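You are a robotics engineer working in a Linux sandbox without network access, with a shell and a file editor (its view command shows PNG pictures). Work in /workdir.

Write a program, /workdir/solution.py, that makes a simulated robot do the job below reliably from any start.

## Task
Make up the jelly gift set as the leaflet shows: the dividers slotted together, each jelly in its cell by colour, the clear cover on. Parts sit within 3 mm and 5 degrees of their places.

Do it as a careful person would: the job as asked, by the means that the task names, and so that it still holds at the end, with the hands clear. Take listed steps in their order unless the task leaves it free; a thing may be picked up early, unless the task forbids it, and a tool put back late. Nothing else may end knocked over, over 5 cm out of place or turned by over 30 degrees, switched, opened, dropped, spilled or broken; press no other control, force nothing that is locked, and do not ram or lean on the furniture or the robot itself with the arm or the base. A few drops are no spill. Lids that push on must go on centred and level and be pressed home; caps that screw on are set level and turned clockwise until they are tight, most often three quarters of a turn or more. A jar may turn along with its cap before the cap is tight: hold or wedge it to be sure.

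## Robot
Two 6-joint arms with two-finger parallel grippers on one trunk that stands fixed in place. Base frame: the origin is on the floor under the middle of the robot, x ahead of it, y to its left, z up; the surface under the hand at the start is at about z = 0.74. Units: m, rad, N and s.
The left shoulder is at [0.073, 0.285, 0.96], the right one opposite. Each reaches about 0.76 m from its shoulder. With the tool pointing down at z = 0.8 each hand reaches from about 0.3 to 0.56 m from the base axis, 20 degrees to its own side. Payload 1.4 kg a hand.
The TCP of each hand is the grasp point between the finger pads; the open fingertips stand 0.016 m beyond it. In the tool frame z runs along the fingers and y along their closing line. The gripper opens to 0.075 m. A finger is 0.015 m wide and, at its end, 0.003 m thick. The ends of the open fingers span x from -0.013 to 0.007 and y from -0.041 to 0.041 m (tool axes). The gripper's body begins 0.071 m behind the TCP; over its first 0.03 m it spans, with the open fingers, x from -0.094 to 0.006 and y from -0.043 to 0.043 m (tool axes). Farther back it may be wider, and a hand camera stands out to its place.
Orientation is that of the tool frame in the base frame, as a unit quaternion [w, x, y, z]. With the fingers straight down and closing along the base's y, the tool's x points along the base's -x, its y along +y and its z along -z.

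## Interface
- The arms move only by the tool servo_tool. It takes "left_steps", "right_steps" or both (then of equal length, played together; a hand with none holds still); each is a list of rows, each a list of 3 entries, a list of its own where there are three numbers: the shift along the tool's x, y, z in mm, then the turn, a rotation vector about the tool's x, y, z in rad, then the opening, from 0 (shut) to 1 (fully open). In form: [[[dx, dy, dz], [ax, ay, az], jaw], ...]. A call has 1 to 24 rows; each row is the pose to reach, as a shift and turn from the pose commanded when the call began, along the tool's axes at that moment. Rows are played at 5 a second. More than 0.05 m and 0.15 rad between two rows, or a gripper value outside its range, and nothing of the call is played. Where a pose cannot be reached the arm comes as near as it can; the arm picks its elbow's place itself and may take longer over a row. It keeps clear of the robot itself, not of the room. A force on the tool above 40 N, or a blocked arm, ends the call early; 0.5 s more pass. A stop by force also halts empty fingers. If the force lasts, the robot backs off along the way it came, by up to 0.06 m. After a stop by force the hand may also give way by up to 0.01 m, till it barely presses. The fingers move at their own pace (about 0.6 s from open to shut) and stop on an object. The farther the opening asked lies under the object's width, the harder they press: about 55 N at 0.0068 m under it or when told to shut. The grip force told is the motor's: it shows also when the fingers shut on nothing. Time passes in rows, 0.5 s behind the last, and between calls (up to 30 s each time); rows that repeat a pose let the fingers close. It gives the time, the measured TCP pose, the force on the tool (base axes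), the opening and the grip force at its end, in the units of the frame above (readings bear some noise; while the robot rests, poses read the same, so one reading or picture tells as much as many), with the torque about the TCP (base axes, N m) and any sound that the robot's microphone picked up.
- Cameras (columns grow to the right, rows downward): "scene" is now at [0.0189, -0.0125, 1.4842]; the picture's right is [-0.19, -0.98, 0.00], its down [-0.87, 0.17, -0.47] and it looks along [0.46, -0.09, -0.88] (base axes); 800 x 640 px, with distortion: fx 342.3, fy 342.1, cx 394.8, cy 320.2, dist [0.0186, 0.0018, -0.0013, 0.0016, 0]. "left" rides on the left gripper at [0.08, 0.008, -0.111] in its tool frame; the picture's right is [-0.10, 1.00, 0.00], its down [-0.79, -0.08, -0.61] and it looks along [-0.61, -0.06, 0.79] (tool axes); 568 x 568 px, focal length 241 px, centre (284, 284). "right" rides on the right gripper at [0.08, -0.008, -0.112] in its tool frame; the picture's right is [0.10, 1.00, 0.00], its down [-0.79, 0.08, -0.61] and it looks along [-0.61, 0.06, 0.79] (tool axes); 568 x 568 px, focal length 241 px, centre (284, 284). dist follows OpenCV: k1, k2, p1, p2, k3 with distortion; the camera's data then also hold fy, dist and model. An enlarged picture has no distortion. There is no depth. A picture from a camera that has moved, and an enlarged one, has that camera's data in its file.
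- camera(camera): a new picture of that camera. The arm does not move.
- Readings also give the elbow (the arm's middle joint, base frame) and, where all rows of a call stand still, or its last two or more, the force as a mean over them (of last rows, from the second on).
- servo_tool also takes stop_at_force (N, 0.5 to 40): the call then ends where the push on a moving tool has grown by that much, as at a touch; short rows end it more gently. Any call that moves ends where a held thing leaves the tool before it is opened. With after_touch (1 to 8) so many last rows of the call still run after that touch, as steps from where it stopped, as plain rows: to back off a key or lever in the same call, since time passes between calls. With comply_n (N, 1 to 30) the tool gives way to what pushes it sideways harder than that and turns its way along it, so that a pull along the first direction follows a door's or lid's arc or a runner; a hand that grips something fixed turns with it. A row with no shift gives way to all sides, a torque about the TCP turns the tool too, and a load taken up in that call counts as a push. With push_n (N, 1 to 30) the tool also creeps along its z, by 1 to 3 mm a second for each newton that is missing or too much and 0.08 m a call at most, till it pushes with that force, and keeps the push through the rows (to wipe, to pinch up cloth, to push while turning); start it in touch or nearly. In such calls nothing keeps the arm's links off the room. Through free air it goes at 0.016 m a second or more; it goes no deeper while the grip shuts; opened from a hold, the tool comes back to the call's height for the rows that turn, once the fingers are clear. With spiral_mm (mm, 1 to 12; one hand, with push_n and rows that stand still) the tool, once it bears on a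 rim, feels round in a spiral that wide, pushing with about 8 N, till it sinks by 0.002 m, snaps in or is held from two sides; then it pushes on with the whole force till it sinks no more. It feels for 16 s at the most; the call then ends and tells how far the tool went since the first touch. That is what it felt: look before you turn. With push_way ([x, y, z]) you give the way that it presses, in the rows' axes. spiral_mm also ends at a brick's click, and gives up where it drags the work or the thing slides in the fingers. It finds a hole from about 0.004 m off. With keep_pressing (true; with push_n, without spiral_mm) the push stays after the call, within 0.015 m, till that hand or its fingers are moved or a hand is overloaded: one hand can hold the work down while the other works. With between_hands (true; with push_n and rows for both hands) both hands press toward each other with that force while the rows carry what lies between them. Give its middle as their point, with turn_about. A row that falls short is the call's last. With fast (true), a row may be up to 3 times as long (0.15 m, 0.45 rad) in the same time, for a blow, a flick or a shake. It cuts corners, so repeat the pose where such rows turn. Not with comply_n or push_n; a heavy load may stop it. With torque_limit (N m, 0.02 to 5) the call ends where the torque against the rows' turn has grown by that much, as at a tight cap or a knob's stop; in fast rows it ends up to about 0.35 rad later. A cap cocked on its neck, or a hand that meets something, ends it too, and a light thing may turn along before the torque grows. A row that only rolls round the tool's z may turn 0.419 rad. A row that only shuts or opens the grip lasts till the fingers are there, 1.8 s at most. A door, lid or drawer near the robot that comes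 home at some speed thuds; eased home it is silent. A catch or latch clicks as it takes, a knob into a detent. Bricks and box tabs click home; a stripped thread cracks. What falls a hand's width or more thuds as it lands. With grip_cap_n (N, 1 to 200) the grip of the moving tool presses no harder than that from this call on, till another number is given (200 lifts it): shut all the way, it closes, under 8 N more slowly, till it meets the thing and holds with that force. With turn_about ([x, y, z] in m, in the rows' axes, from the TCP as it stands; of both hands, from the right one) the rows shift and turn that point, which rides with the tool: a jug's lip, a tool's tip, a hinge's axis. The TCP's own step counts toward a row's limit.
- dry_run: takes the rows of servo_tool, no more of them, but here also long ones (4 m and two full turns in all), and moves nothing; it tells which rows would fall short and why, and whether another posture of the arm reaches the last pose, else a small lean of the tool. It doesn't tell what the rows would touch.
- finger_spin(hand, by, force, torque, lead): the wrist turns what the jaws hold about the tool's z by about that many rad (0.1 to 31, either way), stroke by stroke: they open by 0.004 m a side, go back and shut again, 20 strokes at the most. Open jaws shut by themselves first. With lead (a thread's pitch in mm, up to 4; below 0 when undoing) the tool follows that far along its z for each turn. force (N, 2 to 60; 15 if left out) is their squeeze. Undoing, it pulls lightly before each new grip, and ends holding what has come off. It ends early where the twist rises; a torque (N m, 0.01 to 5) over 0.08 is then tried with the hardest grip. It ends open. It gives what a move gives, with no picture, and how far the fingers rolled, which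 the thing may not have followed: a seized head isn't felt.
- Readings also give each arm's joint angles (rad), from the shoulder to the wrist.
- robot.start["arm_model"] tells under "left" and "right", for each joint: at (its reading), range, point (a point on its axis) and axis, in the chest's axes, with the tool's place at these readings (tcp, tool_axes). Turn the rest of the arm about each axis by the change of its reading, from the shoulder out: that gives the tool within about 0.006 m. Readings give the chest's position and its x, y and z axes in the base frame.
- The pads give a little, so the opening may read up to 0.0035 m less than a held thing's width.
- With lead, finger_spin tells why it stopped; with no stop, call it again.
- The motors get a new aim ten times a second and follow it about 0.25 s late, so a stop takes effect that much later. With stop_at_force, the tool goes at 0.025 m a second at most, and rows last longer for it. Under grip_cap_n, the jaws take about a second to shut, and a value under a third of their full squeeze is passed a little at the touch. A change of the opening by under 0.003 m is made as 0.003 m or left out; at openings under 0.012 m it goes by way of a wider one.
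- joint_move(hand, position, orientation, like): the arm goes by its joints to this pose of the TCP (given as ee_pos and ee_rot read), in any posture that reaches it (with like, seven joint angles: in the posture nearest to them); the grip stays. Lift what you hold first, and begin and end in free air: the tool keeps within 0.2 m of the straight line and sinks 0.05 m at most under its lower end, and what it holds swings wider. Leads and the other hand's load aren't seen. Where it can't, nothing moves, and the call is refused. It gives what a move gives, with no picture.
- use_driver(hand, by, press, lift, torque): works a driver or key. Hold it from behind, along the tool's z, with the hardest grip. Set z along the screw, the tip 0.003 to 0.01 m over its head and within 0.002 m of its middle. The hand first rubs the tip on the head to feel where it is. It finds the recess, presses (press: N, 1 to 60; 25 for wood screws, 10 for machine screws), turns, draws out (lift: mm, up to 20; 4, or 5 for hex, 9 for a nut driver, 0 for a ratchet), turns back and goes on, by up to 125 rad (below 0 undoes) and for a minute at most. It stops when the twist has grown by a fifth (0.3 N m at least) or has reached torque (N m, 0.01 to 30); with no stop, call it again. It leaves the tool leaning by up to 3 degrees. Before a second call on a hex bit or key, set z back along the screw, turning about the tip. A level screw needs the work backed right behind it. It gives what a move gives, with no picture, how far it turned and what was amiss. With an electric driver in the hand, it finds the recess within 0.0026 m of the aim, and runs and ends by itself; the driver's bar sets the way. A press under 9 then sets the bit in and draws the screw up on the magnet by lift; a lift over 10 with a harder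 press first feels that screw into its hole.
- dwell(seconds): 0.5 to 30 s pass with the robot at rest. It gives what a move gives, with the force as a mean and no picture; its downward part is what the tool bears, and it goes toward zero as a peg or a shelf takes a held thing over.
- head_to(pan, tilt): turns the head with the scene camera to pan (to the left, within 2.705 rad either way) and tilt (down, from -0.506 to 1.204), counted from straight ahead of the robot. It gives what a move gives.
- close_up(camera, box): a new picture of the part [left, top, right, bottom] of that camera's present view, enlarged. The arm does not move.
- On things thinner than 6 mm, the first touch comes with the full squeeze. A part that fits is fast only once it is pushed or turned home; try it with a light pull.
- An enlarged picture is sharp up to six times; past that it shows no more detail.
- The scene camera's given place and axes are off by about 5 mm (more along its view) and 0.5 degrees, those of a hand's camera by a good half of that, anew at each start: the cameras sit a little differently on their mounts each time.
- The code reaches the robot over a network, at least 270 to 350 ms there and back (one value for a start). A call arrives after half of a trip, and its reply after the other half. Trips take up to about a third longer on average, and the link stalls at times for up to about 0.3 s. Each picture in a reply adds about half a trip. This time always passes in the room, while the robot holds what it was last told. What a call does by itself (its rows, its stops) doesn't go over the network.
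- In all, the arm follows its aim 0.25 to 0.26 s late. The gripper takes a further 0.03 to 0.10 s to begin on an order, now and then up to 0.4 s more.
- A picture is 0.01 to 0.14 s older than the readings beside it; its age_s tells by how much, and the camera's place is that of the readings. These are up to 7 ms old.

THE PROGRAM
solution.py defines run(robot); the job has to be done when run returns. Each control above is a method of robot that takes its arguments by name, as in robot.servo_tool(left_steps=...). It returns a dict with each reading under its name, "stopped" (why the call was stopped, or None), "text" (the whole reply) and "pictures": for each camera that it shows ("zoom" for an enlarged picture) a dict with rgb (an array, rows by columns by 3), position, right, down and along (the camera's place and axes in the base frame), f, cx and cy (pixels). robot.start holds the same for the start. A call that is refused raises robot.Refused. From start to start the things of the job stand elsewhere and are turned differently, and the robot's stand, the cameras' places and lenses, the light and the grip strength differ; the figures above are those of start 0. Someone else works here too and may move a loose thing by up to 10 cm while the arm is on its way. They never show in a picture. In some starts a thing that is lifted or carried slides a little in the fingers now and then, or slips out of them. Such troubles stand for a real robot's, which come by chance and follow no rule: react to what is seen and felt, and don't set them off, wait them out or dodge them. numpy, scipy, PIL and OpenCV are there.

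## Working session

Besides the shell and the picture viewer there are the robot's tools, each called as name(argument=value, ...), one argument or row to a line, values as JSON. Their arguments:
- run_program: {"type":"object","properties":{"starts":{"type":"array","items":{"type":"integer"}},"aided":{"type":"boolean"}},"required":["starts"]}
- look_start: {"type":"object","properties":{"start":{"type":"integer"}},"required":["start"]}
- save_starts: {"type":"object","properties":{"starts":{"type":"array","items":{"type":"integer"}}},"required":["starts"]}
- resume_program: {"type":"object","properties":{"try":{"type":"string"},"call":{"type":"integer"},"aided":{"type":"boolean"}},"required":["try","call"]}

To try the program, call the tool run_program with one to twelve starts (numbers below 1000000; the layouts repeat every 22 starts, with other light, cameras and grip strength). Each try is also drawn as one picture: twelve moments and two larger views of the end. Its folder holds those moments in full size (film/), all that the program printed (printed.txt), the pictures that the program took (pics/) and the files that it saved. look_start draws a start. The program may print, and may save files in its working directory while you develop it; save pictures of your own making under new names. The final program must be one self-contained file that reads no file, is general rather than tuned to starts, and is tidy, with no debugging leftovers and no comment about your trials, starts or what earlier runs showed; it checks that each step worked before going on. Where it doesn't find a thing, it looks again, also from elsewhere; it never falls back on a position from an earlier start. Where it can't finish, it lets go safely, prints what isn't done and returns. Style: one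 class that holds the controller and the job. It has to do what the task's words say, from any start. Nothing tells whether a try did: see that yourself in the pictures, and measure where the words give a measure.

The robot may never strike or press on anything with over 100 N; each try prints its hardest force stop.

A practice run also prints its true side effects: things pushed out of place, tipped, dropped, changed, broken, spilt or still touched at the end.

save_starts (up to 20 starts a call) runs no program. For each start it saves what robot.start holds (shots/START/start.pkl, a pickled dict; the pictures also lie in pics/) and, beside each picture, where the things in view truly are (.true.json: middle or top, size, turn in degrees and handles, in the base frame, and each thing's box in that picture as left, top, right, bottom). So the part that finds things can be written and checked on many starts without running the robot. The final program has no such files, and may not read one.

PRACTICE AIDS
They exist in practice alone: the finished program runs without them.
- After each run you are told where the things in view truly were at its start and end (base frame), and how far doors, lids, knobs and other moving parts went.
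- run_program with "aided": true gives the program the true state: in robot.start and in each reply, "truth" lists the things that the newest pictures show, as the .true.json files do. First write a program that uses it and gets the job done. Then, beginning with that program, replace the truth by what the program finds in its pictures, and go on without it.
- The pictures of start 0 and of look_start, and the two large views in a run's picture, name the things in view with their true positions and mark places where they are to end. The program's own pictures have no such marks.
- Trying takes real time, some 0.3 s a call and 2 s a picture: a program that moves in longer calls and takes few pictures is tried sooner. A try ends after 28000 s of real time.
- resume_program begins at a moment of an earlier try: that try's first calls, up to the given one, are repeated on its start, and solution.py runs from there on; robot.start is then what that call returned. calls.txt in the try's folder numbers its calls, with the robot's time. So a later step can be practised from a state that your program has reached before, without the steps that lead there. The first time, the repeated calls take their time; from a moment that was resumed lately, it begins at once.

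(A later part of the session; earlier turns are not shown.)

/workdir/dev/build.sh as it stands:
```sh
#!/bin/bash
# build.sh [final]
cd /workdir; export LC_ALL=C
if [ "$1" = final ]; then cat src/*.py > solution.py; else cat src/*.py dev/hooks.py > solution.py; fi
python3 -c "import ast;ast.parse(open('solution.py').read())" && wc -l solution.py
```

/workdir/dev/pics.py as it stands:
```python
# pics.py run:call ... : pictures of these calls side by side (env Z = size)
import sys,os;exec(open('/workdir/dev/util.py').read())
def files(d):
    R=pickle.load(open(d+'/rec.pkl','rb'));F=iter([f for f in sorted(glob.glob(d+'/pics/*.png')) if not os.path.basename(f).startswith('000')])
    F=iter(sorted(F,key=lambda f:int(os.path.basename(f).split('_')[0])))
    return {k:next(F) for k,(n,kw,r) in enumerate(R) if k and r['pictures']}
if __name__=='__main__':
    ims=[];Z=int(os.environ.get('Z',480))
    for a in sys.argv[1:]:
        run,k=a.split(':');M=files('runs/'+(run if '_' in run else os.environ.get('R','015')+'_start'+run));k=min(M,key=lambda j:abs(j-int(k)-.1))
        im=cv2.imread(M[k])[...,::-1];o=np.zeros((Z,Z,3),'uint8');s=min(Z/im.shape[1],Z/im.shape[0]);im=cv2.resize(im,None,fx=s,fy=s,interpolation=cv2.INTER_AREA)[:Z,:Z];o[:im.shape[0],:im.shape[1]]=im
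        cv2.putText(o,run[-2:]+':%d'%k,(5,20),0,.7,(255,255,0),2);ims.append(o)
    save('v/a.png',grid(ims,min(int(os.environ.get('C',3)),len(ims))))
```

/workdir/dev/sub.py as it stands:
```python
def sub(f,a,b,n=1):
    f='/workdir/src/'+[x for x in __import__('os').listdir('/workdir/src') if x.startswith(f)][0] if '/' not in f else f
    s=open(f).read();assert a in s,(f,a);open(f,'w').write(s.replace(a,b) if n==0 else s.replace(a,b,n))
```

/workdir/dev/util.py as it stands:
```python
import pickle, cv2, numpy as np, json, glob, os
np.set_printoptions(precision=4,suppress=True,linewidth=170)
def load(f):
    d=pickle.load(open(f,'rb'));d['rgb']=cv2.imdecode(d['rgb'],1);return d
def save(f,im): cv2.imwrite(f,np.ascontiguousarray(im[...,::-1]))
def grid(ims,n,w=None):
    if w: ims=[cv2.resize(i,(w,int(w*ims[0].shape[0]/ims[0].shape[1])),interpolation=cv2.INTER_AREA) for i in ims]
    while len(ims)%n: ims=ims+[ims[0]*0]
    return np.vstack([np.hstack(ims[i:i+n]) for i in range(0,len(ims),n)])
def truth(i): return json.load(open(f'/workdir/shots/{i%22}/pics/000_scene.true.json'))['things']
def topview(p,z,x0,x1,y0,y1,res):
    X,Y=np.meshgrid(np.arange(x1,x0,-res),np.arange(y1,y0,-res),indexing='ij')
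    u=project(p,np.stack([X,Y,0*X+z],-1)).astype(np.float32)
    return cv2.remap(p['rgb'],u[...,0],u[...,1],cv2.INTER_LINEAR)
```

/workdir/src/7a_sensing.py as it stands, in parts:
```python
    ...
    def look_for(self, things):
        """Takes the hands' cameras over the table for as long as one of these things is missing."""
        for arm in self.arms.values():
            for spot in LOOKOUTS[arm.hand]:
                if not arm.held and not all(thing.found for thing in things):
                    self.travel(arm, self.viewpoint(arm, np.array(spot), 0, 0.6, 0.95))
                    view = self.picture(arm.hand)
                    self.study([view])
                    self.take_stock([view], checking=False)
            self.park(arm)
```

run_program(
  starts=[44,47,53],
  aided=true,
)

```text
start 44: the program ran to its end; ended at 357 s after 171 calls; force stops 0; side effects: none; picture: runs/023_start44/film.png
truly, at the start (base frame, m): wooden gift tray middle [0.501, -0.044, 0.757], turned -88.0 degrees; long divider middle [0.313, -0.007, 0.762], turned -106.0 degrees; long divider middle [0.348, -0.017, 0.762], turned -106.0 degrees; short divider middle [0.287, 0.224, 0.762], turned -93.0 degrees; short divider middle [0.323, 0.223, 0.762], turned -93.0 degrees; short divider middle [0.359, 0.221, 0.762], turned -93.0 degrees; orange jelly middle [0.293, -0.324, 0.762], turned -162.0 degrees; purple jelly middle [0.354, -0.224, 0.762], turned -70.0 degrees; green jelly middle [0.572, -0.208, 0.762], turned -87.0 degrees; pink jelly middle [0.337, -0.397, 0.762], turned -96.0 degrees; yellow jelly middle [0.642, -0.363, 0.762], turned -149.0 degrees; red jelly middle [0.65, -0.15, 0.762], turned -72.0 degrees; red jelly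 middle [0.454, -0.479, 0.762], turned -89.0 degrees; yellow jelly middle [0.482, -0.409, 0.762], turned -88.0 degrees; pink jelly middle [0.468, -0.26, 0.762], turned -85.0 degrees; green jelly middle [0.355, -0.467, 0.762], turned 99.0 degrees
truly, at the end (base frame, m): wooden gift tray middle [0.501, -0.044, 0.757], turned -88.0 degrees; long divider middle [0.314, -0.006, 0.762], turned -106.0 degrees; long divider middle [0.348, -0.017, 0.762], turned -106.0 degrees; short divider middle [0.286, 0.223, 0.762], turned -93.0 degrees; short divider middle [0.323, 0.223, 0.762], turned -93.0 degrees; short divider middle [0.359, 0.221, 0.762], turned -93.0 degrees; orange jelly middle [0.293, -0.324, 0.762], turned -162.0 degrees; purple jelly middle [0.346, -0.221, 0.762], turned -70.0 degrees; green jelly middle [0.572, -0.208, 0.762], turned -87.0 degrees; pink jelly middle [0.337, -0.397, 0.762], turned -96.0 degrees; yellow jelly middle [0.642, -0.363, 0.762], turned -149.0 degrees; red jelly middle [0.65, -0.15, 0.762], turned -72.0 degrees; red jelly middle [0.454, -0.479, 0.762], turned -89.0 degrees; yellow jelly middle [0.482, -0.409, 0.762], turned -88.0 degrees; pink jelly middle [0.468, -0.26, 0.762], turned -85.0 degrees; green jelly middle [0.355, -0.467, 0.762], turned 99.0 degrees
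[39] lookouts [('cover', True, ''), ('short', True, ' (-0.6 -1.2 0.0) tilt 0.0/0'), ('orange', True, ' (137.6 291.1 0.0) tilt 0.0/0'), ('green', True, ' (-0.6 -0.9 0.0) tilt 0.0/0'), ('red', True, ' (0.2 -0.6 0.0) tilt 0.0/0')] missing []
[79] Not done: long, long, short, short, short, orange, purple, green, pink, yellow, red, red, yellow, pink, green, purple, orange, cover
[79] set down long est-true (0.8 -1.3 1.3) tilt 0.9/0
[113] Not done: long, long, short, short, short, orange, purple, green, pink, yellow, red, red, yellow, pink, green, purple, orange, cover
[113] set down short est-true (-0.7 -1.0 0.9) tilt 0.4/0
[142] Not done: long, long, short, short, short, orange, purple, green, pink, yellow, red, red, yellow, pink, green, purple, orange, cover
[142] set down purple est-true (0.6 -1.4 0.1) tilt 0.0/0
[171] Not done: long, long, short, short, short, orange, purple, green, pink, yellow, red, red, yellow, pink, green, purple, orange, cover
[171] set down cover 
calls 171, 357 s, cpu 53 s; found 21; misfits co107.77 sh100.82 sh84.68 sh92.49 lo55.19 lo43.38 or117.44 or84.16 pu87.45 pu60.10 gr149.00 gr46.53 pi117.64 pi54.79 ye94.96 ye91.68 re137.08 re55.73

start 47: the program ran to its end; ended at 386 s after 178 calls; force stops 0; side effects: none; picture: runs/023_start47/film.png
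truly, at the start (base frame, m): wooden gift tray middle [0.537, 0.004, 0.757], turned -90.0 degrees; long divider middle [0.371, -0.047, 0.762], turned -86.0 degrees; long divider middle [0.407, -0.045, 0.762], turned -86.0 degrees; short divider middle [0.356, 0.231, 0.762], turned -95.0 degrees; short divider middle [0.392, 0.228, 0.762], turned -95.0 degrees; short divider middle [0.428, 0.224, 0.762], turned -95.0 degrees; orange jelly middle [0.37, -0.27, 0.762], turned -56.0 degrees; purple jelly middle [0.41, -0.195, 0.762], turned -90.0 degrees; green jelly middle [0.588, -0.182, 0.762], turned 4.0 degrees; pink jelly middle [0.401, -0.351, 0.762], turned 117.0 degrees; yellow jelly middle [0.559, -0.387, 0.762], turned -93.0 degrees; red jelly middle [0.652, -0.255, 0.762], turned -44.0 degrees; red jelly middle [0.474, -0.459, 0.762], turned 174.0 degrees; yellow jelly middle [0.479, -0.341, 0.762], turned -113.0 degrees; pink jelly middle [0.498, -0.183, 0.762], turned -8.0 degrees; green jelly middle [0.382, -0.44, 0.762], turned -65.0 degrees
truly, at the end (base frame, m): wooden gift tray middle [0.537, 0.004, 0.757], turned -90.0 degrees; long divider middle [0.372, -0.047, 0.762], turned -86.0 degrees; long divider middle [0.407, -0.045, 0.762], turned -86.0 degrees; short divider middle [0.355, 0.231, 0.762], turned -96.0 degrees; short divider middle [0.391, 0.228, 0.762], turned -95.0 degrees; short divider middle [0.427, 0.224, 0.762], turned -95.0 degrees; orange jelly middle [0.37, -0.27, 0.762], turned -56.0 degrees; purple jelly middle [0.41, -0.195, 0.762], turned -90.0 degrees; green jelly middle [0.588, -0.182, 0.762], turned 4.0 degrees; pink jelly middle [0.401, -0.351, 0.762], turned 117.0 degrees; yellow jelly middle [0.559, -0.387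, 0.762], turned -93.0 degrees; red jelly middle [0.652, -0.255, 0.762], turned -44.0 degrees; red jelly middle [0.474, -0.459, 0.762], turned 174.0 degrees; yellow jelly middle [0.479, -0.341, 0.762], turned -113.0 degrees; pink jelly middle [0.498, -0.183, 0.762], turned -8.0 degrees; green jelly middle [0.382, -0.44, 0.762], turned -65.0 degrees
[44] lookouts [('cover', True, ''), ('short', True, ' (-1.6 1.9 0.1) tilt 0.0/0'), ('orange', True, ' (112.8 357.9 0.1) tilt 0.0/0'), ('green', True, ' (1.0 -2.5 0.1) tilt 0.0/0')] missing ['red']
[87] Not done: long, long, short, short, short, orange, purple, green, pink, yellow, red, red, yellow, pink, green, purple, orange, cover
[87] set down long est-true (-1.3 -1.2 0.2) tilt 1.7/0
[119] Not done: long, long, short, short, short, orange, purple, green, pink, yellow, red, red, yellow, pink, green, purple, orange, cover
[119] set down short est-true (-2.1 1.7 0.4) tilt 0.5/0
[149] Not done: long, long, short, short, short, orange, purple, green, pink, yellow, red, red, yellow, pink, green, purple, orange, cover
[149] set down purple est-true (59.6 93.3 0.1) tilt 0.0/0
[178] Not done: long, long, short, short, short, orange, purple, green, pink, yellow, red, red, yellow, pink, green, purple, orange, cover
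[178] set down cover 
calls 178, 386 s, cpu 55 s; found 21; misfits co100.34 sh83.92 sh66.64 sh74.74 lo48.97 lo37.84 or132.24 or74.43 pu62.50 pu78.16 gr155.35 gr52.86 pi110.87 pi46.63 ye89.99 ye103.53 re146.72 re86.23

start 53: the program ran to its end; ended at 350 s after 166 calls; force stops 0; side effects: none; picture: runs/023_start53/film.png
truly, at the start (base frame, m): wooden gift tray middle [0.565, -0.095, 0.757], turned -82.0 degrees; long divider middle [0.376, -0.012, 0.762], turned -79.0 degrees; long divider middle [0.411, -0.005, 0.762], turned -79.0 degrees; short divider middle [0.361, 0.219, 0.762], turned -73.0 degrees; short divider middle [0.395, 0.23, 0.762], turned -73.0 degrees; short divider middle [0.429, 0.24, 0.762], turned -73.0 degrees; orange jelly middle [0.423, -0.383, 0.762], turned -96.0 degrees; purple jelly middle [0.401, -0.23, 0.762], turned -94.0 degrees; green jelly middle [0.642, -0.327, 0.762], turned -6.0 degrees; pink jelly middle [0.341, -0.415, 0.762], turned -76.0 degrees; yellow jelly middle [0.704, -0.507, 0.762], turned -125.0 degrees; red jelly middle [0.633, -0.412, 0.762], turned 88.0 degrees; red jelly middle [0.488, -0.532, 0.762], turned 22.0 degrees; yellow jelly middle [0.629, -0.477, 0.762], turned -93.0 degrees; pink jelly middle [0.476, -0.29, 0.762], turned -76.0 degrees; green jelly middle [0.401, -0.499, 0.762], turned -110.0 degrees
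truly, at the end (base frame, m): wooden gift tray middle [0.565, -0.095, 0.757], turned -82.0 degrees; long divider middle [0.376, -0.012, 0.762], turned -79.0 degrees; long divider middle [0.412, -0.006, 0.762], turned -79.0 degrees; short divider middle [0.361, 0.219, 0.762], turned -73.0 degrees; short divider middle [0.395, 0.23, 0.762], turned -73.0 degrees; short divider middle [0.429, 0.24, 0.762], turned -73.0 degrees; orange jelly middle [0.423, -0.383, 0.762], turned -96.0 degrees; purple jelly middle [0.401, -0.23, 0.762], turned -94.0 degrees; green jelly middle [0.642, -0.327, 0.762], turned -6.0 degrees; pink jelly middle [0.341, -0.415, 0.762], turned -76.0 degrees; yellow jelly middle [0.704, -0.507, 0.762], turned -125.0 degrees; red jelly middle [0.633, -0.412, 0.762], turned 88.0 degrees; red jelly middle [0.488, -0.532, 0.762], turned 22.0 degrees; yellow jelly middle [0.629, -0.477, 0.762], turned -93.0 degrees; pink jelly middle [0.476, -0.29, 0.762], turned -76.0 degrees; green jelly middle [0.401, -0.499, 0.762], turned -110.0 degrees
[39] lookouts [('cover', True, ''), ('short', True, ' (-1.2 -1.3 -0.0) tilt 0.0/0'), ('orange', True, ' (0.1 -0.3 0.0) tilt 0.0/0'), ('green', True, ' (0.5 -3.4 0.1) tilt 0.0/0'), ('red', True, ' (-0.5 -1.3 0.0) tilt 0.0/0')] missing []
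[75] Not done: long, long, short, short, short, orange, purple, green, pink, yellow, red, red, yellow, pink, green, purple, orange, cover
[75] set down long est-true (0.2 -1.7 -0.1) tilt 0.9/0
[109] Not done: long, long, short, short, short, orange, purple, green, pink, yellow, red, red, yellow, pink, green, purple, orange, cover
[109] set down short est-true (0.2 -2.5 0.3) tilt 1.2/0
[137] Not done: long, long, short, short, short, orange, purple, green, pink, yellow, red, red, yellow, pink, green, purple, orange, cover
[137] set down purple est-true (182.7 71.8 0.5) tilt 0.0/0
[166] Not done: long, long, short, short, short, orange, purple, green, pink, yellow, red, red, yellow, pink, green, purple, orange, cover
[166] set down cover 
calls 166, 350 s, cpu 54 s; found 21; misfits co110.48 sh108.88 sh103.28 sh105.50 lo61.68 lo52.67 or74.77 or123.26 pu51.30 pu91.12 gr145.72 gr71.19 pi127.07 pi65.89 ye102.03 ye118.42 re139.60 re98.92
```

```bash
cd /workdir && W=150 dev/L 023_start47 30 46; rm -f v/a.png; R=023 C=4 Z=400 python3 dev/pics.py $(W=150 dev/L 023_start47 33 44 see | awk '{print "47:"$1}')
```

```text
30 servo r 19 (24.7 80.9 -1.9) F(3 2 -1) w74.9 
31 see r tr60
32 tips 0.71
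33 servo r 24 (188.7 -268.2 -363.3) F(0 -0 1) w74.9 
34 servo r 3 (5.4 1.1 -14.9) F(1 -0 -0) w74.9 
35 servo l 15 (69.0 -87.5 151.0) F(0 0 2) w74.9 
36 see l tr52
37 servo l 11 (-52.2 -238.7 35.5) F(-2 1 -0) w74.9 
38 see l tr73
39 servo l 19 (113.6 245.0 -265.0) F(0 -0 -1) w74.9 
40 servo r 22 (-120.0 218.3 211.1) F(-1 -0 -0) w74.9 
41 see r tr57
42 servo r 12 (75.4 -216.7 -53.1) F(1 -1 1) w74.9 
43 see r 
44 servo r 22 (20.0 -92.3 -114.6) F(-0 0 -1) w74.9 
44 PRINT lookouts [('cover', True, ''), ('short', True, ' (-1.6 1.9 0.1) tilt 0.0/0'), ('orange', True, ' (112.8 357.9 0.1) tilt 0.0/0'), ('green', Tr
46 SURVEY missing []
46 WAY long right cost 1.9 tilt 10 from (369 -51 778) to (369 -49 748) 
```

View /workdir/v/a.png

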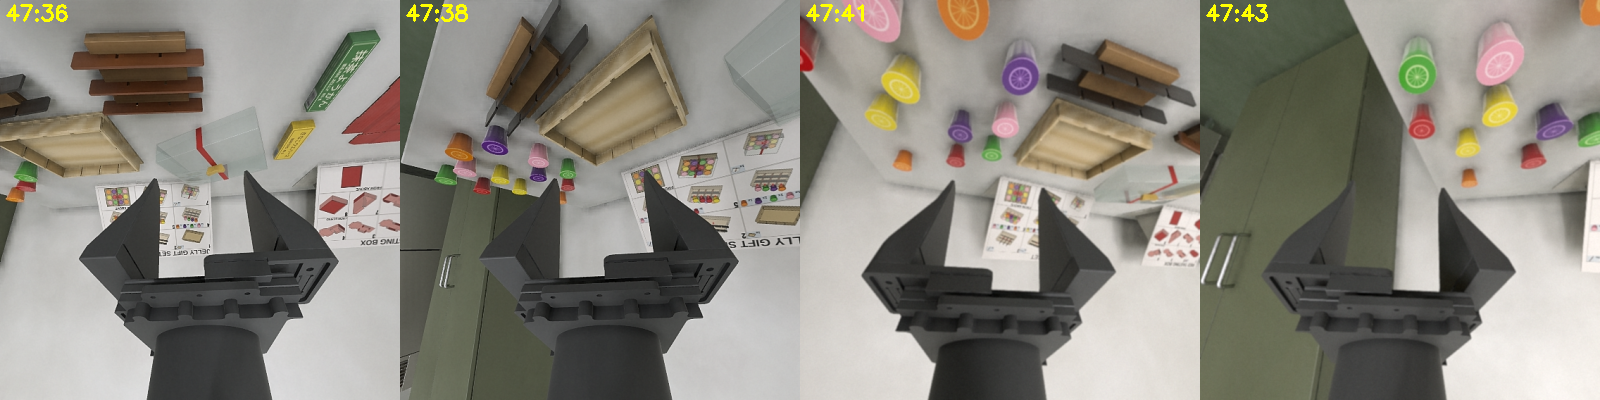

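```bash
cd /workdir && python3 - <<'E'
exec(open('dev/sub.py').read())
sub('7a',"np.array(spot), 0, 0.6, 0.95)","np.array(spot), 0, 0.3, 0.95)")
E
dev/build.sh && rm -rf dev/src_024 && cp -r src dev/src_024
```

```text
1607 solution.py
```

run_program(
  starts=[66,67,68,69,70,71,72,73,74,75,76,77],
  aided=true,
)

```text
start 66: the program ran to its end; ended at 933 s after 527 calls; force stops 0; side effects: none; picture: runs/024_start66/film.png
truly, at the start (base frame, m): wooden gift tray middle [0.502, -0.044, 0.757], turned -88.0 degrees; long divider middle [0.313, -0.007, 0.762], turned -106.0 degrees; long divider middle [0.348, -0.017, 0.762], turned -106.0 degrees; short divider middle [0.287, 0.225, 0.762], turned -93.0 degrees; short divider middle [0.323, 0.223, 0.762], turned -93.0 degrees; short divider middle [0.359, 0.221, 0.762], turned -93.0 degrees; orange jelly middle [0.293, -0.324, 0.762], turned -162.0 degrees; purple jelly middle [0.354, -0.224, 0.762], turned -70.0 degrees; green jelly middle [0.572, -0.207, 0.762], turned -87.0 degrees; pink jelly middle [0.337, -0.397, 0.762], turned -96.0 degrees; yellow jelly middle [0.642, -0.363, 0.762], turned -149.0 degrees; red jelly middle [0.65, -0.15, 0.762], turned -72.0 degrees; red jelly middle [0.454, -0.479, 0.762], turned -89.0 degrees; yellow jelly middle [0.482, -0.409, 0.762], turned -88.0 degrees; pink jelly middle [0.468, -0.259, 0.762], turned -85.0 degrees; green jelly middle [0.355, -0.467, 0.762], turned 99.0 degrees
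truly, at the end (base frame, m): wooden gift tray middle [0.514, -0.04, 0.757], turned -88.0 degrees; long divider middle [0.487, -0.041, 0.76], turned -88.0 degrees; long divider middle [0.541, -0.039, 0.76], turned -88.0 degrees; short divider middle [0.514, -0.04, 0.76], turned -178.0 degrees; short divider middle [0.511, 0.014, 0.76], turned 2.0 degrees; short divider middle [0.516, -0.095, 0.76], turned -178.0 degrees; orange jelly middle [0.463, -0.123, 0.768], turned 73.0 degrees; purple jelly middle [0.461, -0.07, 0.768], turned -98.0 degrees; green jelly middle [0.569, -0.066, 0.768], turned -48.0 degrees; pink jelly middle [0.457, 0.037, 0.768], turned -108.0 degrees; yellow jelly middle [0.517, -0.121, 0.768], turned -94.0 degrees; red jelly middle [0.515, -0.067, 0.768], turned -40.0 degrees; red jelly middle [0.512, -0.014, 0.768], turned -19.0 degrees; yellow jelly middle [0.51, 0.039, 0.768], turned 11.0 degrees; pink jelly middle [0.571, -0.119, 0.768], turned -76.0 degrees; green jelly middle [0.459, -0.016, 0.768], turned -146.0 degrees
[182] the tray is not where it should be
[527] The gift set is made up.
calls 527, 932 s, cpu 146 s; found 21; misfits co0.30 sh0.09 sh0.12 sh0.09 lo0.07 lo0.05 or0.16 or0.69 pu0.37 pu0.33 gr0.33 gr0.29 pi0.59 pi0.13 ye0.68 ye0.28 re0.46 re0.18

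start 67: the program ran to its end; ended at 1127 s after 646 calls; force stops 0; side effects: none; picture: runs/024_start67/film.png
truly, at the start (base frame, m): wooden gift tray middle [0.585, -0.025, 0.757], turned -86.0 degrees; long divider middle [0.362, -0.061, 0.762], turned -103.0 degrees; long divider middle [0.397, -0.069, 0.762], turned -103.0 degrees; short divider middle [0.346, 0.237, 0.762], turned -87.0 degrees; short divider middle [0.382, 0.239, 0.762], turned -87.0 degrees; short divider middle [0.417, 0.241, 0.762], turned -87.0 degrees; orange jelly middle [0.343, -0.314, 0.762], turned -106.0 degrees; purple jelly middle [0.401, -0.242, 0.762], turned -95.0 degrees; green jelly middle [0.605, -0.208, 0.762], turned -40.0 degrees; pink jelly middle [0.403, -0.393, 0.762], turned -84.0 degrees; yellow jelly middle [0.724, -0.37, 0.762], turned 83.0 degrees; red jelly middle [0.564, -0.304, 0.762], turned 120.0 degrees; red jelly middle [0.486, -0.468, 0.762], turned -80.0 degrees; yellow jelly middle [0.566, -0.395, 0.762], turned -102.0 degrees; pink jelly middle [0.467, -0.249, 0.762], turned -84.0 degrees; green jelly middle [0.411, -0.485, 0.762], turned -7.0 degrees
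truly, at the end (base frame, m): wooden gift tray middle [0.564, -0.021, 0.757], turned -80.0 degrees; long divider middle [0.59, -0.016, 0.76], turned -80.0 degrees; long divider middle [0.537, -0.026, 0.76], turned -80.0 degrees; short divider middle [0.554, 0.032, 0.76], turned 10.0 degrees; short divider middle [0.574, -0.074, 0.76], turned -169.0 degrees; short divider middle [0.563, -0.021, 0.76], turned 10.0 degrees; orange jelly middle [0.525, -0.111, 0.768], turned 25.0 degrees; purple jelly middle [0.613, 0.017, 0.768], turned -76.0 degrees; green jelly middle [0.622, -0.037, 0.768], turned 16.0 degrees; pink jelly middle [0.496, 0.05, 0.768], turned -88.0 degrees; yellow jelly middle [0.578, -0.1, 0.768], turned 146.0 degrees; red jelly middle [0.568, -0.048, 0.768], turned 176.0 degrees; red jelly middle [0.559, 0.006, 0.768], turned -39.0 degrees; yellow jelly middle [0.549, 0.058, 0.768], turned -39.0 degrees; pink jelly middle [0.63, -0.09, 0.768], turned 10.0 degrees; green jelly middle [0.506, -0.005, 0.768], turned 79.0 degrees
[236] the right arm was stopped on its way: stopped in row 5 (right hand): the held thing left the tool; the commanded pose is now the measured one
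[646] The gift set is made up.
calls 646, 1126 s, cpu 197 s; found 21; misfits co0.18 sh0.03 sh0.09 sh0.20 lo0.05 lo0.04 or0.29 or0.75 pu0.20 pu0.65 gr0.25 gr0.14 pi0.38 pi0.33 ye0.33 ye0.26 re0.29 re0.29

start 68: the program ran to its end; ended at 958 s after 534 calls; force stops 0; side effects: none; picture: runs/024_start68/film.png
truly, at the start (base frame, m): wooden gift tray middle [0.542, -0.038, 0.757], turned -88.0 degrees; long divider middle [0.331, -0.014, 0.762], turned -93.0 degrees; long divider middle [0.367, -0.016, 0.762], turned -93.0 degrees; short divider middle [0.299, 0.263, 0.762], turned -102.0 degrees; short divider middle [0.334, 0.256, 0.762], turned -102.0 degrees; short divider middle [0.369, 0.249, 0.762], turned -102.0 degrees; orange jelly middle [0.287, -0.198, 0.762], turned -94.0 degrees; purple jelly middle [0.365, -0.225, 0.762], turned -69.0 degrees; green jelly middle [0.628, -0.215, 0.762], turned -60.0 degrees; pink jelly middle [0.379, -0.314, 0.762], turned -104.0 degrees; red jelly middle [0.632, -0.299, 0.762], turned -49.0 degrees; red jelly middle [0.452, -0.496, 0.762], turned 16.0 degrees; yellow jelly middle [0.53, -0.357, 0.762], turned 11.0 degrees; pink jelly middle [0.488, -0.208, 0.762], turned -63.0 degrees; green jelly middle [0.351, -0.474, 0.762], turned -67.0 degrees; purple jelly middle [0.464, -0.289, 0.762], turned 81.0 degrees
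truly, at the end (base frame, m): wooden gift tray middle [0.524, -0.024, 0.757], turned -65.0 degrees; long divider middle [0.5, -0.035, 0.76], turned -65.0 degrees; long divider middle [0.549, -0.012, 0.76], turned -65.0 degrees; short divider middle [0.502, 0.025, 0.76], turned -155.0 degrees; short divider middle [0.524, -0.023, 0.76], turned -155.0 degrees; short divider middle [0.548, -0.073, 0.76], turned -155.0 degrees; orange jelly middle [0.538, 0.072, 0.768], turned -53.0 degrees; purple jelly middle [0.561, 0.023, 0.768], turned -28.0 degrees; green jelly middle [0.585, -0.026, 0.768], turned 4.0 degrees; pink jelly middle [0.442, 0.026, 0.768], turned 5.0 degrees; yellow jelly middle [0.559, -0.098, 0.768], turned 133.0 degrees; red jelly middle [0.536, -0.048, 0.768], turned 58.0 degrees; red jelly middle [0.513, 0.001, 0.768], turned 110.0 degrees; yellow jelly middle [0.491, 0.049, 0.768], turned 60.0 degrees; pink jelly middle [0.608, -0.074, 0.768], turned -44.0 degrees; green jelly middle [0.465, -0.022, 0.768], turned -4.0 degrees
[362] the red doesn't come up: stopped in row 7 (right hand): the held thing left the tool; the commanded pose is now the measured one
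[534] The gift set is made up.
calls 534, 957 s, cpu 146 s; found 21; misfits co0.54 sh0.11 sh0.17 sh0.11 lo0.07 lo0.07 or0.18 or0.51 pu0.28 pu0.32 gr0.31 gr0.17 pi0.49 pi0.18 ye0.38 ye0.17 re0.19 re0.15

start 69: the program ran to its end; ended at 983 s after 560 calls; force stops 0; side effects: none; picture: runs/024_start69/film.png
truly, at the start (base frame, m): wooden gift tray middle [0.537, 0.004, 0.757], turned -90.0 degrees; long divider middle [0.371, -0.047, 0.762], turned -86.0 degrees; long divider middle [0.407, -0.045, 0.762], turned -86.0 degrees; short divider middle [0.356, 0.231, 0.762], turned -95.0 degrees; short divider middle [0.392, 0.228, 0.762], turned -95.0 degrees; short divider middle [0.428, 0.224, 0.762], turned -95.0 degrees; orange jelly middle [0.37, -0.27, 0.762], turned -56.0 degrees; purple jelly middle [0.41, -0.195, 0.762], turned -90.0 degrees; green jelly middle [0.588, -0.182, 0.762], turned 4.0 degrees; pink jelly middle [0.401, -0.351, 0.762], turned 117.0 degrees; yellow jelly middle [0.559, -0.387, 0.762], turned -93.0 degrees; red jelly middle [0.652, -0.255, 0.762], turned -44.0 degrees; red jelly middle [0.474, -0.459, 0.762], turned 174.0 degrees; yellow jelly middle [0.479, -0.341, 0.762], turned -113.0 degrees; pink jelly middle [0.498, -0.183, 0.762], turned -8.0 degrees; green jelly middle [0.382, -0.44, 0.762], turned -65.0 degrees
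truly, at the end (base frame, m): wooden gift tray middle [0.513, 0.014, 0.757], turned -83.0 degrees; long divider middle [0.54, 0.017, 0.76], turned -83.0 degrees; long divider middle [0.486, 0.01, 0.76], turned -83.0 degrees; short divider middle [0.506, 0.068, 0.76], turned 8.0 degrees; short divider middle [0.513, 0.014, 0.76], turned 7.0 degrees; short divider middle [0.52, -0.04, 0.76], turned 7.0 degrees; orange jelly middle [0.557, 0.099, 0.768], turned -85.0 degrees; purple jelly middle [0.562, 0.047, 0.768], turned -74.0 degrees; green jelly middle [0.455, 0.033, 0.768], turned 41.0 degrees; pink jelly middle [0.449, 0.088, 0.768], turned 101.0 degrees; yellow jelly middle [0.502, 0.093, 0.768], turned -33.0 degrees; red jelly middle [0.516, -0.013, 0.768], turned 0.0 degrees; red jelly middle [0.509, 0.041, 0.768], turned -81.0 degrees; yellow jelly middle [0.523, -0.066, 0.768], turned -53.0 degrees; pink jelly middle [0.577, -0.059, 0.768], turned 66.0 degrees; green jelly middle [0.569, -0.006, 0.768], turned -50.0 degrees
[514] the left arm was stopped on its way: stopped in row 7 (left hand): the held thing left the tool; the commanded pose is now the measured one
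[560] The gift set is made up.
calls 560, 982 s, cpu 152 s; found 21; misfits co0.23 sh0.08 sh0.09 sh0.12 lo0.11 lo0.08 or0.78 or0.34 pu0.22 pu0.42 gr0.25 gr0.33 pi0.17 pi0.37 ye0.13 ye0.51 re0.17 re0.27

start 70: the program ran to its end; ended at 916 s after 509 calls; force stops 0; side effects: none; picture: runs/024_start70/film.png
truly, at the start (base frame, m): wooden gift tray middle [0.555, -0.066, 0.757], turned -94.0 degrees; long divider middle [0.375, -0.059, 0.762], turned -90.0 degrees; long divider middle [0.411, -0.059, 0.762], turned -90.0 degrees; short divider middle [0.351, 0.293, 0.762], turned -109.0 degrees; short divider middle [0.385, 0.281, 0.762], turned -109.0 degrees; short divider middle [0.419, 0.269, 0.762], turned -109.0 degrees; orange jelly middle [0.406, -0.318, 0.762], turned 105.0 degrees; purple jelly middle [0.4, -0.234, 0.762], turned -106.0 degrees; green jelly middle [0.572, -0.242, 0.762], turned -92.0 degrees; pink jelly middle [0.377, -0.402, 0.762], turned 108.0 degrees; yellow jelly middle [0.562, -0.492, 0.762], turned 145.0 degrees; red jelly middle [0.626, -0.36, 0.762], turned 99.0 degrees; red jelly middle [0.478, -0.504, 0.762], turned 49.0 degrees; yellow jelly middle [0.486, -0.411, 0.762], turned -92.0 degrees; pink jelly middle [0.482, -0.24, 0.762], turned -32.0 degrees; green jelly middle [0.394, -0.512, 0.762], turned 101.0 degrees
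truly, at the end (base frame, m): wooden gift tray middle [0.524, -0.032, 0.757], turned -93.0 degrees; long divider middle [0.497, -0.031, 0.76], turned -93.0 degrees; long divider middle [0.551, -0.033, 0.76], turned -93.0 degrees; short divider middle [0.527, 0.022, 0.76], turned 177.0 degrees; short divider middle [0.524, -0.032, 0.76], turned 177.0 degrees; short divider middle [0.521, -0.086, 0.76], turned 177.0 degrees; orange jelly middle [0.581, 0.046, 0.768], turned -147.0 degrees; purple jelly middle [0.469, -0.056, 0.768], turned -72.0 degrees; green jelly middle [0.47, -0.003, 0.768], turned -59.0 degrees; pink jelly middle [0.474, 0.052, 0.768], turned 97.0 degrees; yellow jelly middle [0.52, -0.113, 0.768], turned -152.0 degrees; red jelly middle [0.523, -0.059, 0.768], turned 147.0 degrees; red jelly middle [0.525, -0.006, 0.768], turned 120.0 degrees; yellow jelly middle [0.527, 0.049, 0.768], turned -74.0 degrees; pink jelly middle [0.574, -0.115, 0.768], turned -29.0 degrees; green jelly middle [0.576, -0.061, 0.768], turned -128.0 degrees
[509] The gift set is made up.
calls 509, 915 s, cpu 140 s; found 21; misfits co0.37 sh0.16 sh0.12 sh0.19 lo0.08 lo0.04 or0.61 or0.40 pu0.20 pu0.59 gr0.34 gr0.37 pi0.41 pi0.16 ye0.53 ye0.13 re0.27 re0.21

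start 71: the program ran to its end; ended at 881 s after 502 calls; force stops 0; side effects: none; picture: runs/024_start71/film.png
truly, at the start (base frame, m): wooden gift tray middle [0.535, -0.097, 0.757], turned -175.0 degrees; long divider middle [0.288, -0.128, 0.762], turned -92.0 degrees; long divider middle [0.324, -0.129, 0.762], turned -92.0 degrees; short divider middle [0.306, 0.128, 0.762], turned -109.0 degrees; short divider middle [0.34, 0.116, 0.762], turned -109.0 degrees; short divider middle [0.374, 0.105, 0.762], turned -109.0 degrees; orange jelly middle [0.401, -0.365, 0.762], turned -89.0 degrees; purple jelly middle [0.368, -0.298, 0.762], turned -108.0 degrees; green jelly middle [0.601, -0.256, 0.762], turned -166.0 degrees; pink jelly middle [0.298, -0.375, 0.762], turned -103.0 degrees; yellow jelly middle [0.668, -0.459, 0.762], turned -51.0 degrees; red jelly middle [0.57, -0.431, 0.762], turned -71.0 degrees; red jelly middle [0.33, -0.451, 0.762], turned -81.0 degrees; yellow jelly middle [0.455, -0.453, 0.762], turned -79.0 degrees; pink jelly middle [0.477, -0.258, 0.762], turned -93.0 degrees; green jelly middle [0.351, -0.542, 0.762], turned -118.0 degrees
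truly, at the end (base frame, m): wooden gift tray middle [0.503, -0.102, 0.757], turned 170.0 degrees; long divider middle [0.499, -0.128, 0.76], turned 170.0 degrees; long divider middle [0.508, -0.075, 0.76], turned 169.0 degrees; short divider middle [0.557, -0.112, 0.76], turned -100.0 degrees; short divider middle [0.504, -0.101, 0.76], turned -100.0 degrees; short divider middle [0.45, -0.092, 0.76], turned -100.0 degrees; orange jelly middle [0.433, -0.034, 0.768], turned -24.0 degrees; purple jelly middle [0.487, -0.043, 0.768], turned -59.0 degrees; green jelly middle [0.468, -0.15, 0.768], turned -140.0 degrees; pink jelly middle [0.415, -0.14, 0.768], turned -137.0 degrees; yellow jelly middle [0.424, -0.087, 0.768], turned -2.0 degrees; red jelly middle [0.53, -0.107, 0.768], turned -22.0 degrees; red jelly middle [0.478, -0.097, 0.768], turned -70.0 degrees; yellow jelly middle [0.583, -0.116, 0.768], turned 0.0 degrees; pink jelly middle [0.592, -0.063, 0.768], turned -63.0 degrees; green jelly middle [0.539, -0.055, 0.768], turned -1.0 degrees
[198] the pink is not where it should be
[502] The gift set is made up.
calls 502, 880 s, cpu 141 s; found 21; misfits co0.18 sh0.17 sh0.15 sh0.08 lo0.12 lo0.17 or0.40 or0.23 pu0.25 pu0.17 gr0.61 gr0.30 pi0.42 pi0.33 ye0.22 ye0.28 re0.21 re0.34

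start 72: the program ran to its end; ended at 895 s after 520 calls; force stops 0; side effects: none; picture: runs/024_start72/film.png
truly, at the start (base frame, m): wooden gift tray middle [0.541, -0.028, 0.757], turned 169.0 degrees; long divider middle [0.29, -0.037, 0.762], turned -79.0 degrees; long divider middle [0.325, -0.03, 0.762], turned -79.0 degrees; short divider middle [0.299, 0.234, 0.762], turned -94.0 degrees; short divider middle [0.335, 0.231, 0.762], turned -94.0 degrees; short divider middle [0.37, 0.228, 0.762], turned -94.0 degrees; orange jelly middle [0.296, -0.31, 0.762], turned -92.0 degrees; purple jelly middle [0.339, -0.193, 0.762], turned -47.0 degrees; green jelly middle [0.645, -0.26, 0.762], turned -88.0 degrees; pink jelly middle [0.299, -0.412, 0.762], turned -106.0 degrees; yellow jelly middle [0.554, -0.437, 0.762], turned -127.0 degrees; red jelly middle [0.524, -0.198, 0.762], turned 87.0 degrees; red jelly middle [0.448, -0.471, 0.762], turned -52.0 degrees; yellow jelly middle [0.372, -0.373, 0.762], turned -63.0 degrees; pink jelly middle [0.519, -0.313, 0.762], turned -157.0 degrees; green jelly middle [0.33, -0.492, 0.762], turned -90.0 degrees
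truly, at the end (base frame, m): wooden gift tray middle [0.543, -0.026, 0.757], turned 169.0 degrees; long divider middle [0.538, -0.053, 0.76], turned 169.0 degrees; long divider middle [0.548, 0.0, 0.76], turned -10.0 degrees; short divider middle [0.596, -0.035, 0.76], turned -101.0 degrees; short divider middle [0.543, -0.026, 0.76], turned -101.0 degrees; short divider middle [0.491, -0.016, 0.76], turned -101.0 degrees; orange jelly middle [0.474, 0.041, 0.768], turned -15.0 degrees; purple jelly middle [0.559, -0.084, 0.768], turned -102.0 degrees; green jelly middle [0.507, -0.074, 0.768], turned -150.0 degrees; pink jelly middle [0.456, -0.064, 0.768], turned -124.0 degrees; yellow jelly middle [0.623, -0.041, 0.768], turned -78.0 degrees; red jelly middle [0.569, -0.032, 0.768], turned 144.0 degrees; red jelly middle [0.516, -0.022, 0.768], turned -17.0 degrees; yellow jelly middle [0.464, -0.012, 0.768], turned -81.0 degrees; pink jelly middle [0.634, 0.013, 0.768], turned -93.0 degrees; green jelly middle [0.58, 0.021, 0.768], turned 42.0 degrees
[264] the right arm was stopped on its way: stopped in row 10 (right hand): the held thing left the tool; the commanded pose is now the measured one
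[520] The gift set is made up.
calls 520, 894 s, cpu 140 s; found 21; misfits co0.22 sh0.22 sh0.15 sh0.06 lo0.02 lo0.05 or0.46 or0.56 pu0.32 pu0.41 gr0.46 gr0.23 pi0.61 pi0.13 ye0.27 ye0.40 re0.51 re0.68

start 73: the program ran to its end; ended at 878 s after 471 calls; force stops 0; side effects: none; picture: runs/024_start73/film.png
truly, at the start (base frame, m): wooden gift tray middle [0.518, -0.04, 0.757], turned -95.0 degrees; long divider middle [0.338, -0.04, 0.762], turned -80.0 degrees; long divider middle [0.373, -0.034, 0.762], turned -80.0 degrees; short divider middle [0.291, 0.232, 0.762], turned -88.0 degrees; short divider middle [0.327, 0.233, 0.762], turned -88.0 degrees; short divider middle [0.363, 0.235, 0.762], turned -88.0 degrees; orange jelly middle [0.298, -0.287, 0.762], turned -112.0 degrees; purple jelly middle [0.339, -0.195, 0.762], turned -100.0 degrees; green jelly middle [0.576, -0.248, 0.762], turned -35.0 degrees; pink jelly middle [0.302, -0.393, 0.762], turned -59.0 degrees; yellow jelly middle [0.511, -0.421, 0.762], turned -67.0 degrees; red jelly middle [0.591, -0.389, 0.762], turned 89.0 degrees; red jelly middle [0.436, -0.502, 0.762], turned -79.0 degrees; yellow jelly middle [0.435, -0.412, 0.762], turned -84.0 degrees; pink jelly middle [0.469, -0.233, 0.762], turned 149.0 degrees; green jelly middle [0.348, -0.464, 0.762], turned -80.0 degrees
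truly, at the end (base frame, m): wooden gift tray middle [0.526, -0.039, 0.757], turned -95.0 degrees; long divider middle [0.553, -0.042, 0.76], turned -95.0 degrees; long divider middle [0.499, -0.037, 0.76], turned -95.0 degrees; short divider middle [0.53, 0.014, 0.76], turned -5.0 degrees; short divider middle [0.522, -0.094, 0.76], turned 175.0 degrees; orange jelly middle [0.586, 0.037, 0.768], turned -5.0 degrees; purple jelly middle [0.47, -0.063, 0.768], turned -8.0 degrees; green jelly middle [0.577, -0.072, 0.768], turned -3.0 degrees; pink jelly middle [0.479, 0.045, 0.768], turned 77.0 degrees; yellow jelly middle [0.533, 0.04, 0.768], turned 18.0 degrees; red jelly middle [0.524, -0.066, 0.768], turned 137.0 degrees; red jelly middle [0.528, -0.014, 0.768], turned -24.0 degrees; yellow jelly middle [0.52, -0.12, 0.768], turned -15.0 degrees; pink jelly middle [0.573, -0.124, 0.768], turned 152.0 degrees; green jelly middle [0.475, -0.009, 0.768], turned 56.0 degrees; purple jelly middle [0.581, -0.017, 0.768], turned 19.0 degrees
[471] The gift set is made up.
calls 471, 876 s, cpu 129 s; found 21; misfits co0.17 sh0.14 sh0.14 sh0.15 lo0.15 lo0.04 or0.52 or0.25 pu0.67 pu0.29 gr0.52 gr0.55 pi0.51 pi0.16 ye0.14 ye0.61 re0.42 re0.15

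start 74: the program ran to its end; ended at 804 s after 473 calls; force stops 0; side effects: none; picture: runs/024_start74/film.png
truly, at the start (base frame, m): wooden gift tray middle [0.509, -0.125, 0.757], turned -3.0 degrees; long divider middle [0.295, -0.104, 0.762], turned -100.0 degrees; long divider middle [0.331, -0.11, 0.762], turned -100.0 degrees; short divider middle [0.291, 0.151, 0.762], turned -94.0 degrees; short divider middle [0.327, 0.148, 0.762], turned -94.0 degrees; short divider middle [0.363, 0.146, 0.762], turned -94.0 degrees; orange jelly middle [0.315, -0.365, 0.762], turned -31.0 degrees; purple jelly middle [0.334, -0.262, 0.762], turned -106.0 degrees; green jelly middle [0.5, -0.275, 0.762], turned -168.0 degrees; pink jelly middle [0.355, -0.482, 0.762], turned -64.0 degrees; yellow jelly middle [0.525, -0.472, 0.762], turned 130.0 degrees; red jelly middle [0.601, -0.325, 0.762], turned -61.0 degrees; red jelly middle [0.454, -0.519, 0.762], turned -179.0 degrees; yellow jelly middle [0.514, -0.387, 0.762], turned -82.0 degrees; pink jelly middle [0.406, -0.282, 0.762], turned -164.0 degrees; green jelly middle [0.332, -0.554, 0.762], turned 82.0 degrees
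truly, at the end (base frame, m): wooden gift tray middle [0.51, -0.124, 0.757], turned -3.0 degrees; long divider middle [0.509, -0.151, 0.76], turned 177.0 degrees; long divider middle [0.511, -0.096, 0.76], turned 177.0 degrees; short divider middle [0.564, -0.126, 0.76], turned -93.0 degrees; short divider middle [0.51, -0.123, 0.76], turned -93.0 degrees; short divider middle [0.456, -0.12, 0.76], turned -93.0 degrees; orange jelly middle [0.432, -0.065, 0.768], turned -103.0 degrees; purple jelly middle [0.533, -0.179, 0.768], turned 3.0 degrees; green jelly middle [0.54, -0.071, 0.768], turned -142.0 degrees; pink jelly middle [0.593, -0.074, 0.768], turned 75.0 degrees; yellow jelly middle [0.43, -0.12, 0.768], turned 104.0 degrees; red jelly middle [0.481, -0.123, 0.768], turned -12.0 degrees; red jelly middle [0.536, -0.126, 0.768], turned -108.0 degrees; yellow jelly middle [0.59, -0.128, 0.768], turned -26.0 degrees; pink jelly middle [0.426, -0.174, 0.768], turned -123.0 degrees; green jelly middle [0.481, -0.177, 0.768], turned 86.0 degrees
[473] The gift set is made up.
calls 473, 803 s, cpu 131 s; found 21; misfits co0.27 sh0.15 sh0.17 sh0.14 lo0.03 lo0.11 or0.44 or0.35 pu0.51 pu0.16 gr0.45 gr0.14 pi0.17 pi0.49 ye0.39 ye0.30 re0.40 re0.54

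start 75: the program ran to its end; ended at 959 s after 550 calls; force stops 0; side effects: none; picture: runs/024_start75/film.png
truly, at the start (base frame, m): wooden gift tray middle [0.565, -0.095, 0.757], turned -82.0 degrees; long divider middle [0.376, -0.012, 0.762], turned -79.0 degrees; long divider middle [0.411, -0.005, 0.762], turned -79.0 degrees; short divider middle [0.361, 0.219, 0.762], turned -73.0 degrees; short divider middle [0.395, 0.23, 0.762], turned -73.0 degrees; short divider middle [0.429, 0.24, 0.762], turned -73.0 degrees; orange jelly middle [0.423, -0.383, 0.762], turned -96.0 degrees; purple jelly middle [0.401, -0.23, 0.762], turned -94.0 degrees; green jelly middle [0.642, -0.327, 0.762], turned -6.0 degrees; pink jelly middle [0.341, -0.415, 0.762], turned -76.0 degrees; yellow jelly middle [0.704, -0.507, 0.762], turned -125.0 degrees; red jelly middle [0.633, -0.412, 0.762], turned 88.0 degrees; red jelly middle [0.488, -0.532, 0.762], turned 22.0 degrees; yellow jelly middle [0.629, -0.477, 0.762], turned -93.0 degrees; pink jelly middle [0.476, -0.29, 0.762], turned -76.0 degrees; green jelly middle [0.401, -0.499, 0.762], turned -110.0 degrees
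truly, at the end (base frame, m): wooden gift tray middle [0.553, -0.066, 0.757], turned -99.0 degrees; long divider middle [0.58, -0.07, 0.76], turned -99.0 degrees; long divider middle [0.527, -0.062, 0.76], turned -99.0 degrees; short divider middle [0.545, -0.119, 0.76], turned 171.0 degrees; short divider middle [0.562, -0.013, 0.76], turned -9.0 degrees; orange jelly middle [0.619, 0.005, 0.768], turned -104.0 degrees; purple jelly middle [0.497, -0.085, 0.768], turned -73.0 degrees; green jelly middle [0.504, -0.031, 0.768], turned 30.0 degrees; pink jelly middle [0.512, 0.021, 0.768], turned -85.0 degrees; yellow jelly middle [0.542, -0.146, 0.768], turned -73.0 degrees; red jelly middle [0.549, -0.092, 0.768], turned 132.0 degrees; red jelly middle [0.556, -0.04, 0.768], turned 89.0 degrees; yellow jelly middle [0.566, 0.013, 0.768], turned -56.0 degrees; pink jelly middle [0.594, -0.153, 0.768], turned 1.0 degrees; green jelly middle [0.602, -0.101, 0.768], turned -96.0 degrees; purple jelly middle [0.612, -0.047, 0.768], turned -81.0 degrees
[190] the tray is not where it should be
[217] the tray is not where it should be
[550] The gift set is made up.
calls 550, 958 s, cpu 153 s; found 21; misfits co0.14 sh0.11 sh0.07 sh0.13 lo0.09 lo0.08 or0.16 or0.28 pu0.29 pu0.23 gr0.35 gr0.20 pi0.47 pi0.32 ye0.37 ye0.32 re0.47 re0.22

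start 76: the program ran to its end; ended at 908 s after 538 calls; force stops 0; side effects: none; picture: runs/024_start76/film.png
truly, at the start (base frame, m): wooden gift tray middle [0.509, -0.066, 0.757], turned -90.0 degrees; long divider middle [0.3, -0.058, 0.762], turned -88.0 degrees; long divider middle [0.336, -0.057, 0.762], turned -88.0 degrees; short divider middle [0.315, 0.152, 0.762], turned -90.0 degrees; short divider middle [0.351, 0.152, 0.762], turned -90.0 degrees; short divider middle [0.387, 0.153, 0.762], turned -90.0 degrees; orange jelly middle [0.309, -0.308, 0.762], turned -87.0 degrees; purple jelly middle [0.336, -0.209, 0.762], turned -84.0 degrees; green jelly middle [0.517, -0.228, 0.762], turned 177.0 degrees; pink jelly middle [0.346, -0.411, 0.762], turned -156.0 degrees; yellow jelly middle [0.668, -0.374, 0.762], turned 65.0 degrees; red jelly middle [0.65, -0.299, 0.762], turned 24.0 degrees; red jelly middle [0.377, -0.301, 0.762], turned -2.0 degrees; yellow jelly middle [0.542, -0.387, 0.762], turned -89.0 degrees; pink jelly middle [0.441, -0.237, 0.762], turned -85.0 degrees; green jelly middle [0.426, -0.466, 0.762], turned -110.0 degrees
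truly, at the end (base frame, m): wooden gift tray middle [0.52, -0.063, 0.757], turned -91.0 degrees; long divider middle [0.493, -0.063, 0.76], turned -91.0 degrees; long divider middle [0.547, -0.063, 0.76], turned -91.0 degrees; short divider middle [0.521, -0.009, 0.76], turned 179.0 degrees; short divider middle [0.52, -0.063, 0.76], turned 179.0 degrees; short divider middle [0.52, -0.117, 0.76], turned 179.0 degrees; orange jelly middle [0.574, 0.017, 0.768], turned -109.0 degrees; purple jelly middle [0.466, -0.09, 0.768], turned -76.0 degrees; green jelly middle [0.575, -0.092, 0.768], turned -116.0 degrees; pink jelly middle [0.468, 0.018, 0.768], turned -21.0 degrees; yellow jelly middle [0.519, -0.144, 0.768], turned 117.0 degrees; red jelly middle [0.519, -0.09, 0.768], turned 69.0 degrees; red jelly middle [0.52, -0.036, 0.768], turned 110.0 degrees; yellow jelly middle [0.521, 0.019, 0.768], turned -36.0 degrees; pink jelly middle [0.575, -0.144, 0.768], turned -10.0 degrees; green jelly middle [0.467, -0.036, 0.768], turned -42.0 degrees
[399] the pink is not where it should be
[538] The gift set is made up.
calls 538, 907 s, cpu 150 s; found 21; misfits co0.11 sh0.09 sh0.15 sh0.10 lo0.08 lo0.05 or0.56 or0.16 pu0.49 pu0.34 gr0.16 gr0.44 pi0.40 pi0.44 ye0.41 ye0.25 re0.15 re0.37

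start 77: the program ran to its end; ended at 939 s after 564 calls; force stops 0; side effects: none; picture: runs/024_start77/film.png
truly, at the start (base frame, m): wooden gift tray middle [0.536, -0.053, 0.757], turned -18.0 degrees; long divider middle [0.304, -0.025, 0.762], turned -96.0 degrees; long divider middle [0.34, -0.029, 0.762], turned -96.0 degrees; short divider middle [0.283, 0.21, 0.762], turned -92.0 degrees; short divider middle [0.319, 0.209, 0.762], turned -92.0 degrees; short divider middle [0.355, 0.208, 0.762], turned -92.0 degrees; orange jelly middle [0.324, -0.318, 0.762], turned -82.0 degrees; purple jelly middle [0.322, -0.226, 0.762], turned -113.0 degrees; green jelly middle [0.608, -0.276, 0.762], turned 122.0 degrees; pink jelly middle [0.318, -0.424, 0.762], turned -94.0 degrees; yellow jelly middle [0.684, -0.313, 0.762], turned 1.0 degrees; red jelly middle [0.532, -0.312, 0.762], turned -69.0 degrees; red jelly middle [0.457, -0.481, 0.762], turned -126.0 degrees; yellow jelly middle [0.456, -0.397, 0.762], turned -92.0 degrees; pink jelly middle [0.453, -0.239, 0.762], turned 0.0 degrees; green jelly middle [0.387, -0.419, 0.762], turned 92.0 degrees
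truly, at the end (base frame, m): wooden gift tray middle [0.549, -0.037, 0.757], turned -16.0 degrees; long divider middle [0.541, -0.063, 0.76], turned 164.0 degrees; long divider middle [0.557, -0.011, 0.76], turned -16.0 degrees; short divider middle [0.601, -0.052, 0.76], turned -106.0 degrees; short divider middle [0.497, -0.022, 0.76], turned -106.0 degrees; short divider middle [0.549, -0.037, 0.76], turned -106.0 degrees; orange jelly middle [0.61, -0.111, 0.768], turned -121.0 degrees; purple jelly middle [0.559, -0.097, 0.768], turned -32.0 degrees; green jelly middle [0.591, 0.008, 0.768], turned 150.0 degrees; pink jelly middle [0.457, -0.066, 0.768], turned 32.0 degrees; yellow jelly middle [0.471, -0.015, 0.768], turned 29.0 degrees; red jelly middle [0.575, -0.045, 0.768], turned -63.0 degrees; red jelly middle [0.524, -0.03, 0.768], turned -75.0 degrees; yellow jelly middle [0.626, -0.061, 0.768], turned 4.0 degrees; pink jelly middle [0.641, -0.009, 0.768], turned 65.0 degrees; green jelly middle [0.508, -0.081, 0.768], turned 113.0 degrees
[564] The gift set is made up.
calls 564, 938 s, cpu 153 s; found 21; misfits co0.15 sh0.20 sh0.08 sh0.09 lo0.05 lo0.10 or0.44 or0.71 pu0.20 pu0.32 gr0.15 gr0.30 pi0.44 pi0.39 ye0.61 ye0.34 re0.27 re0.31
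```

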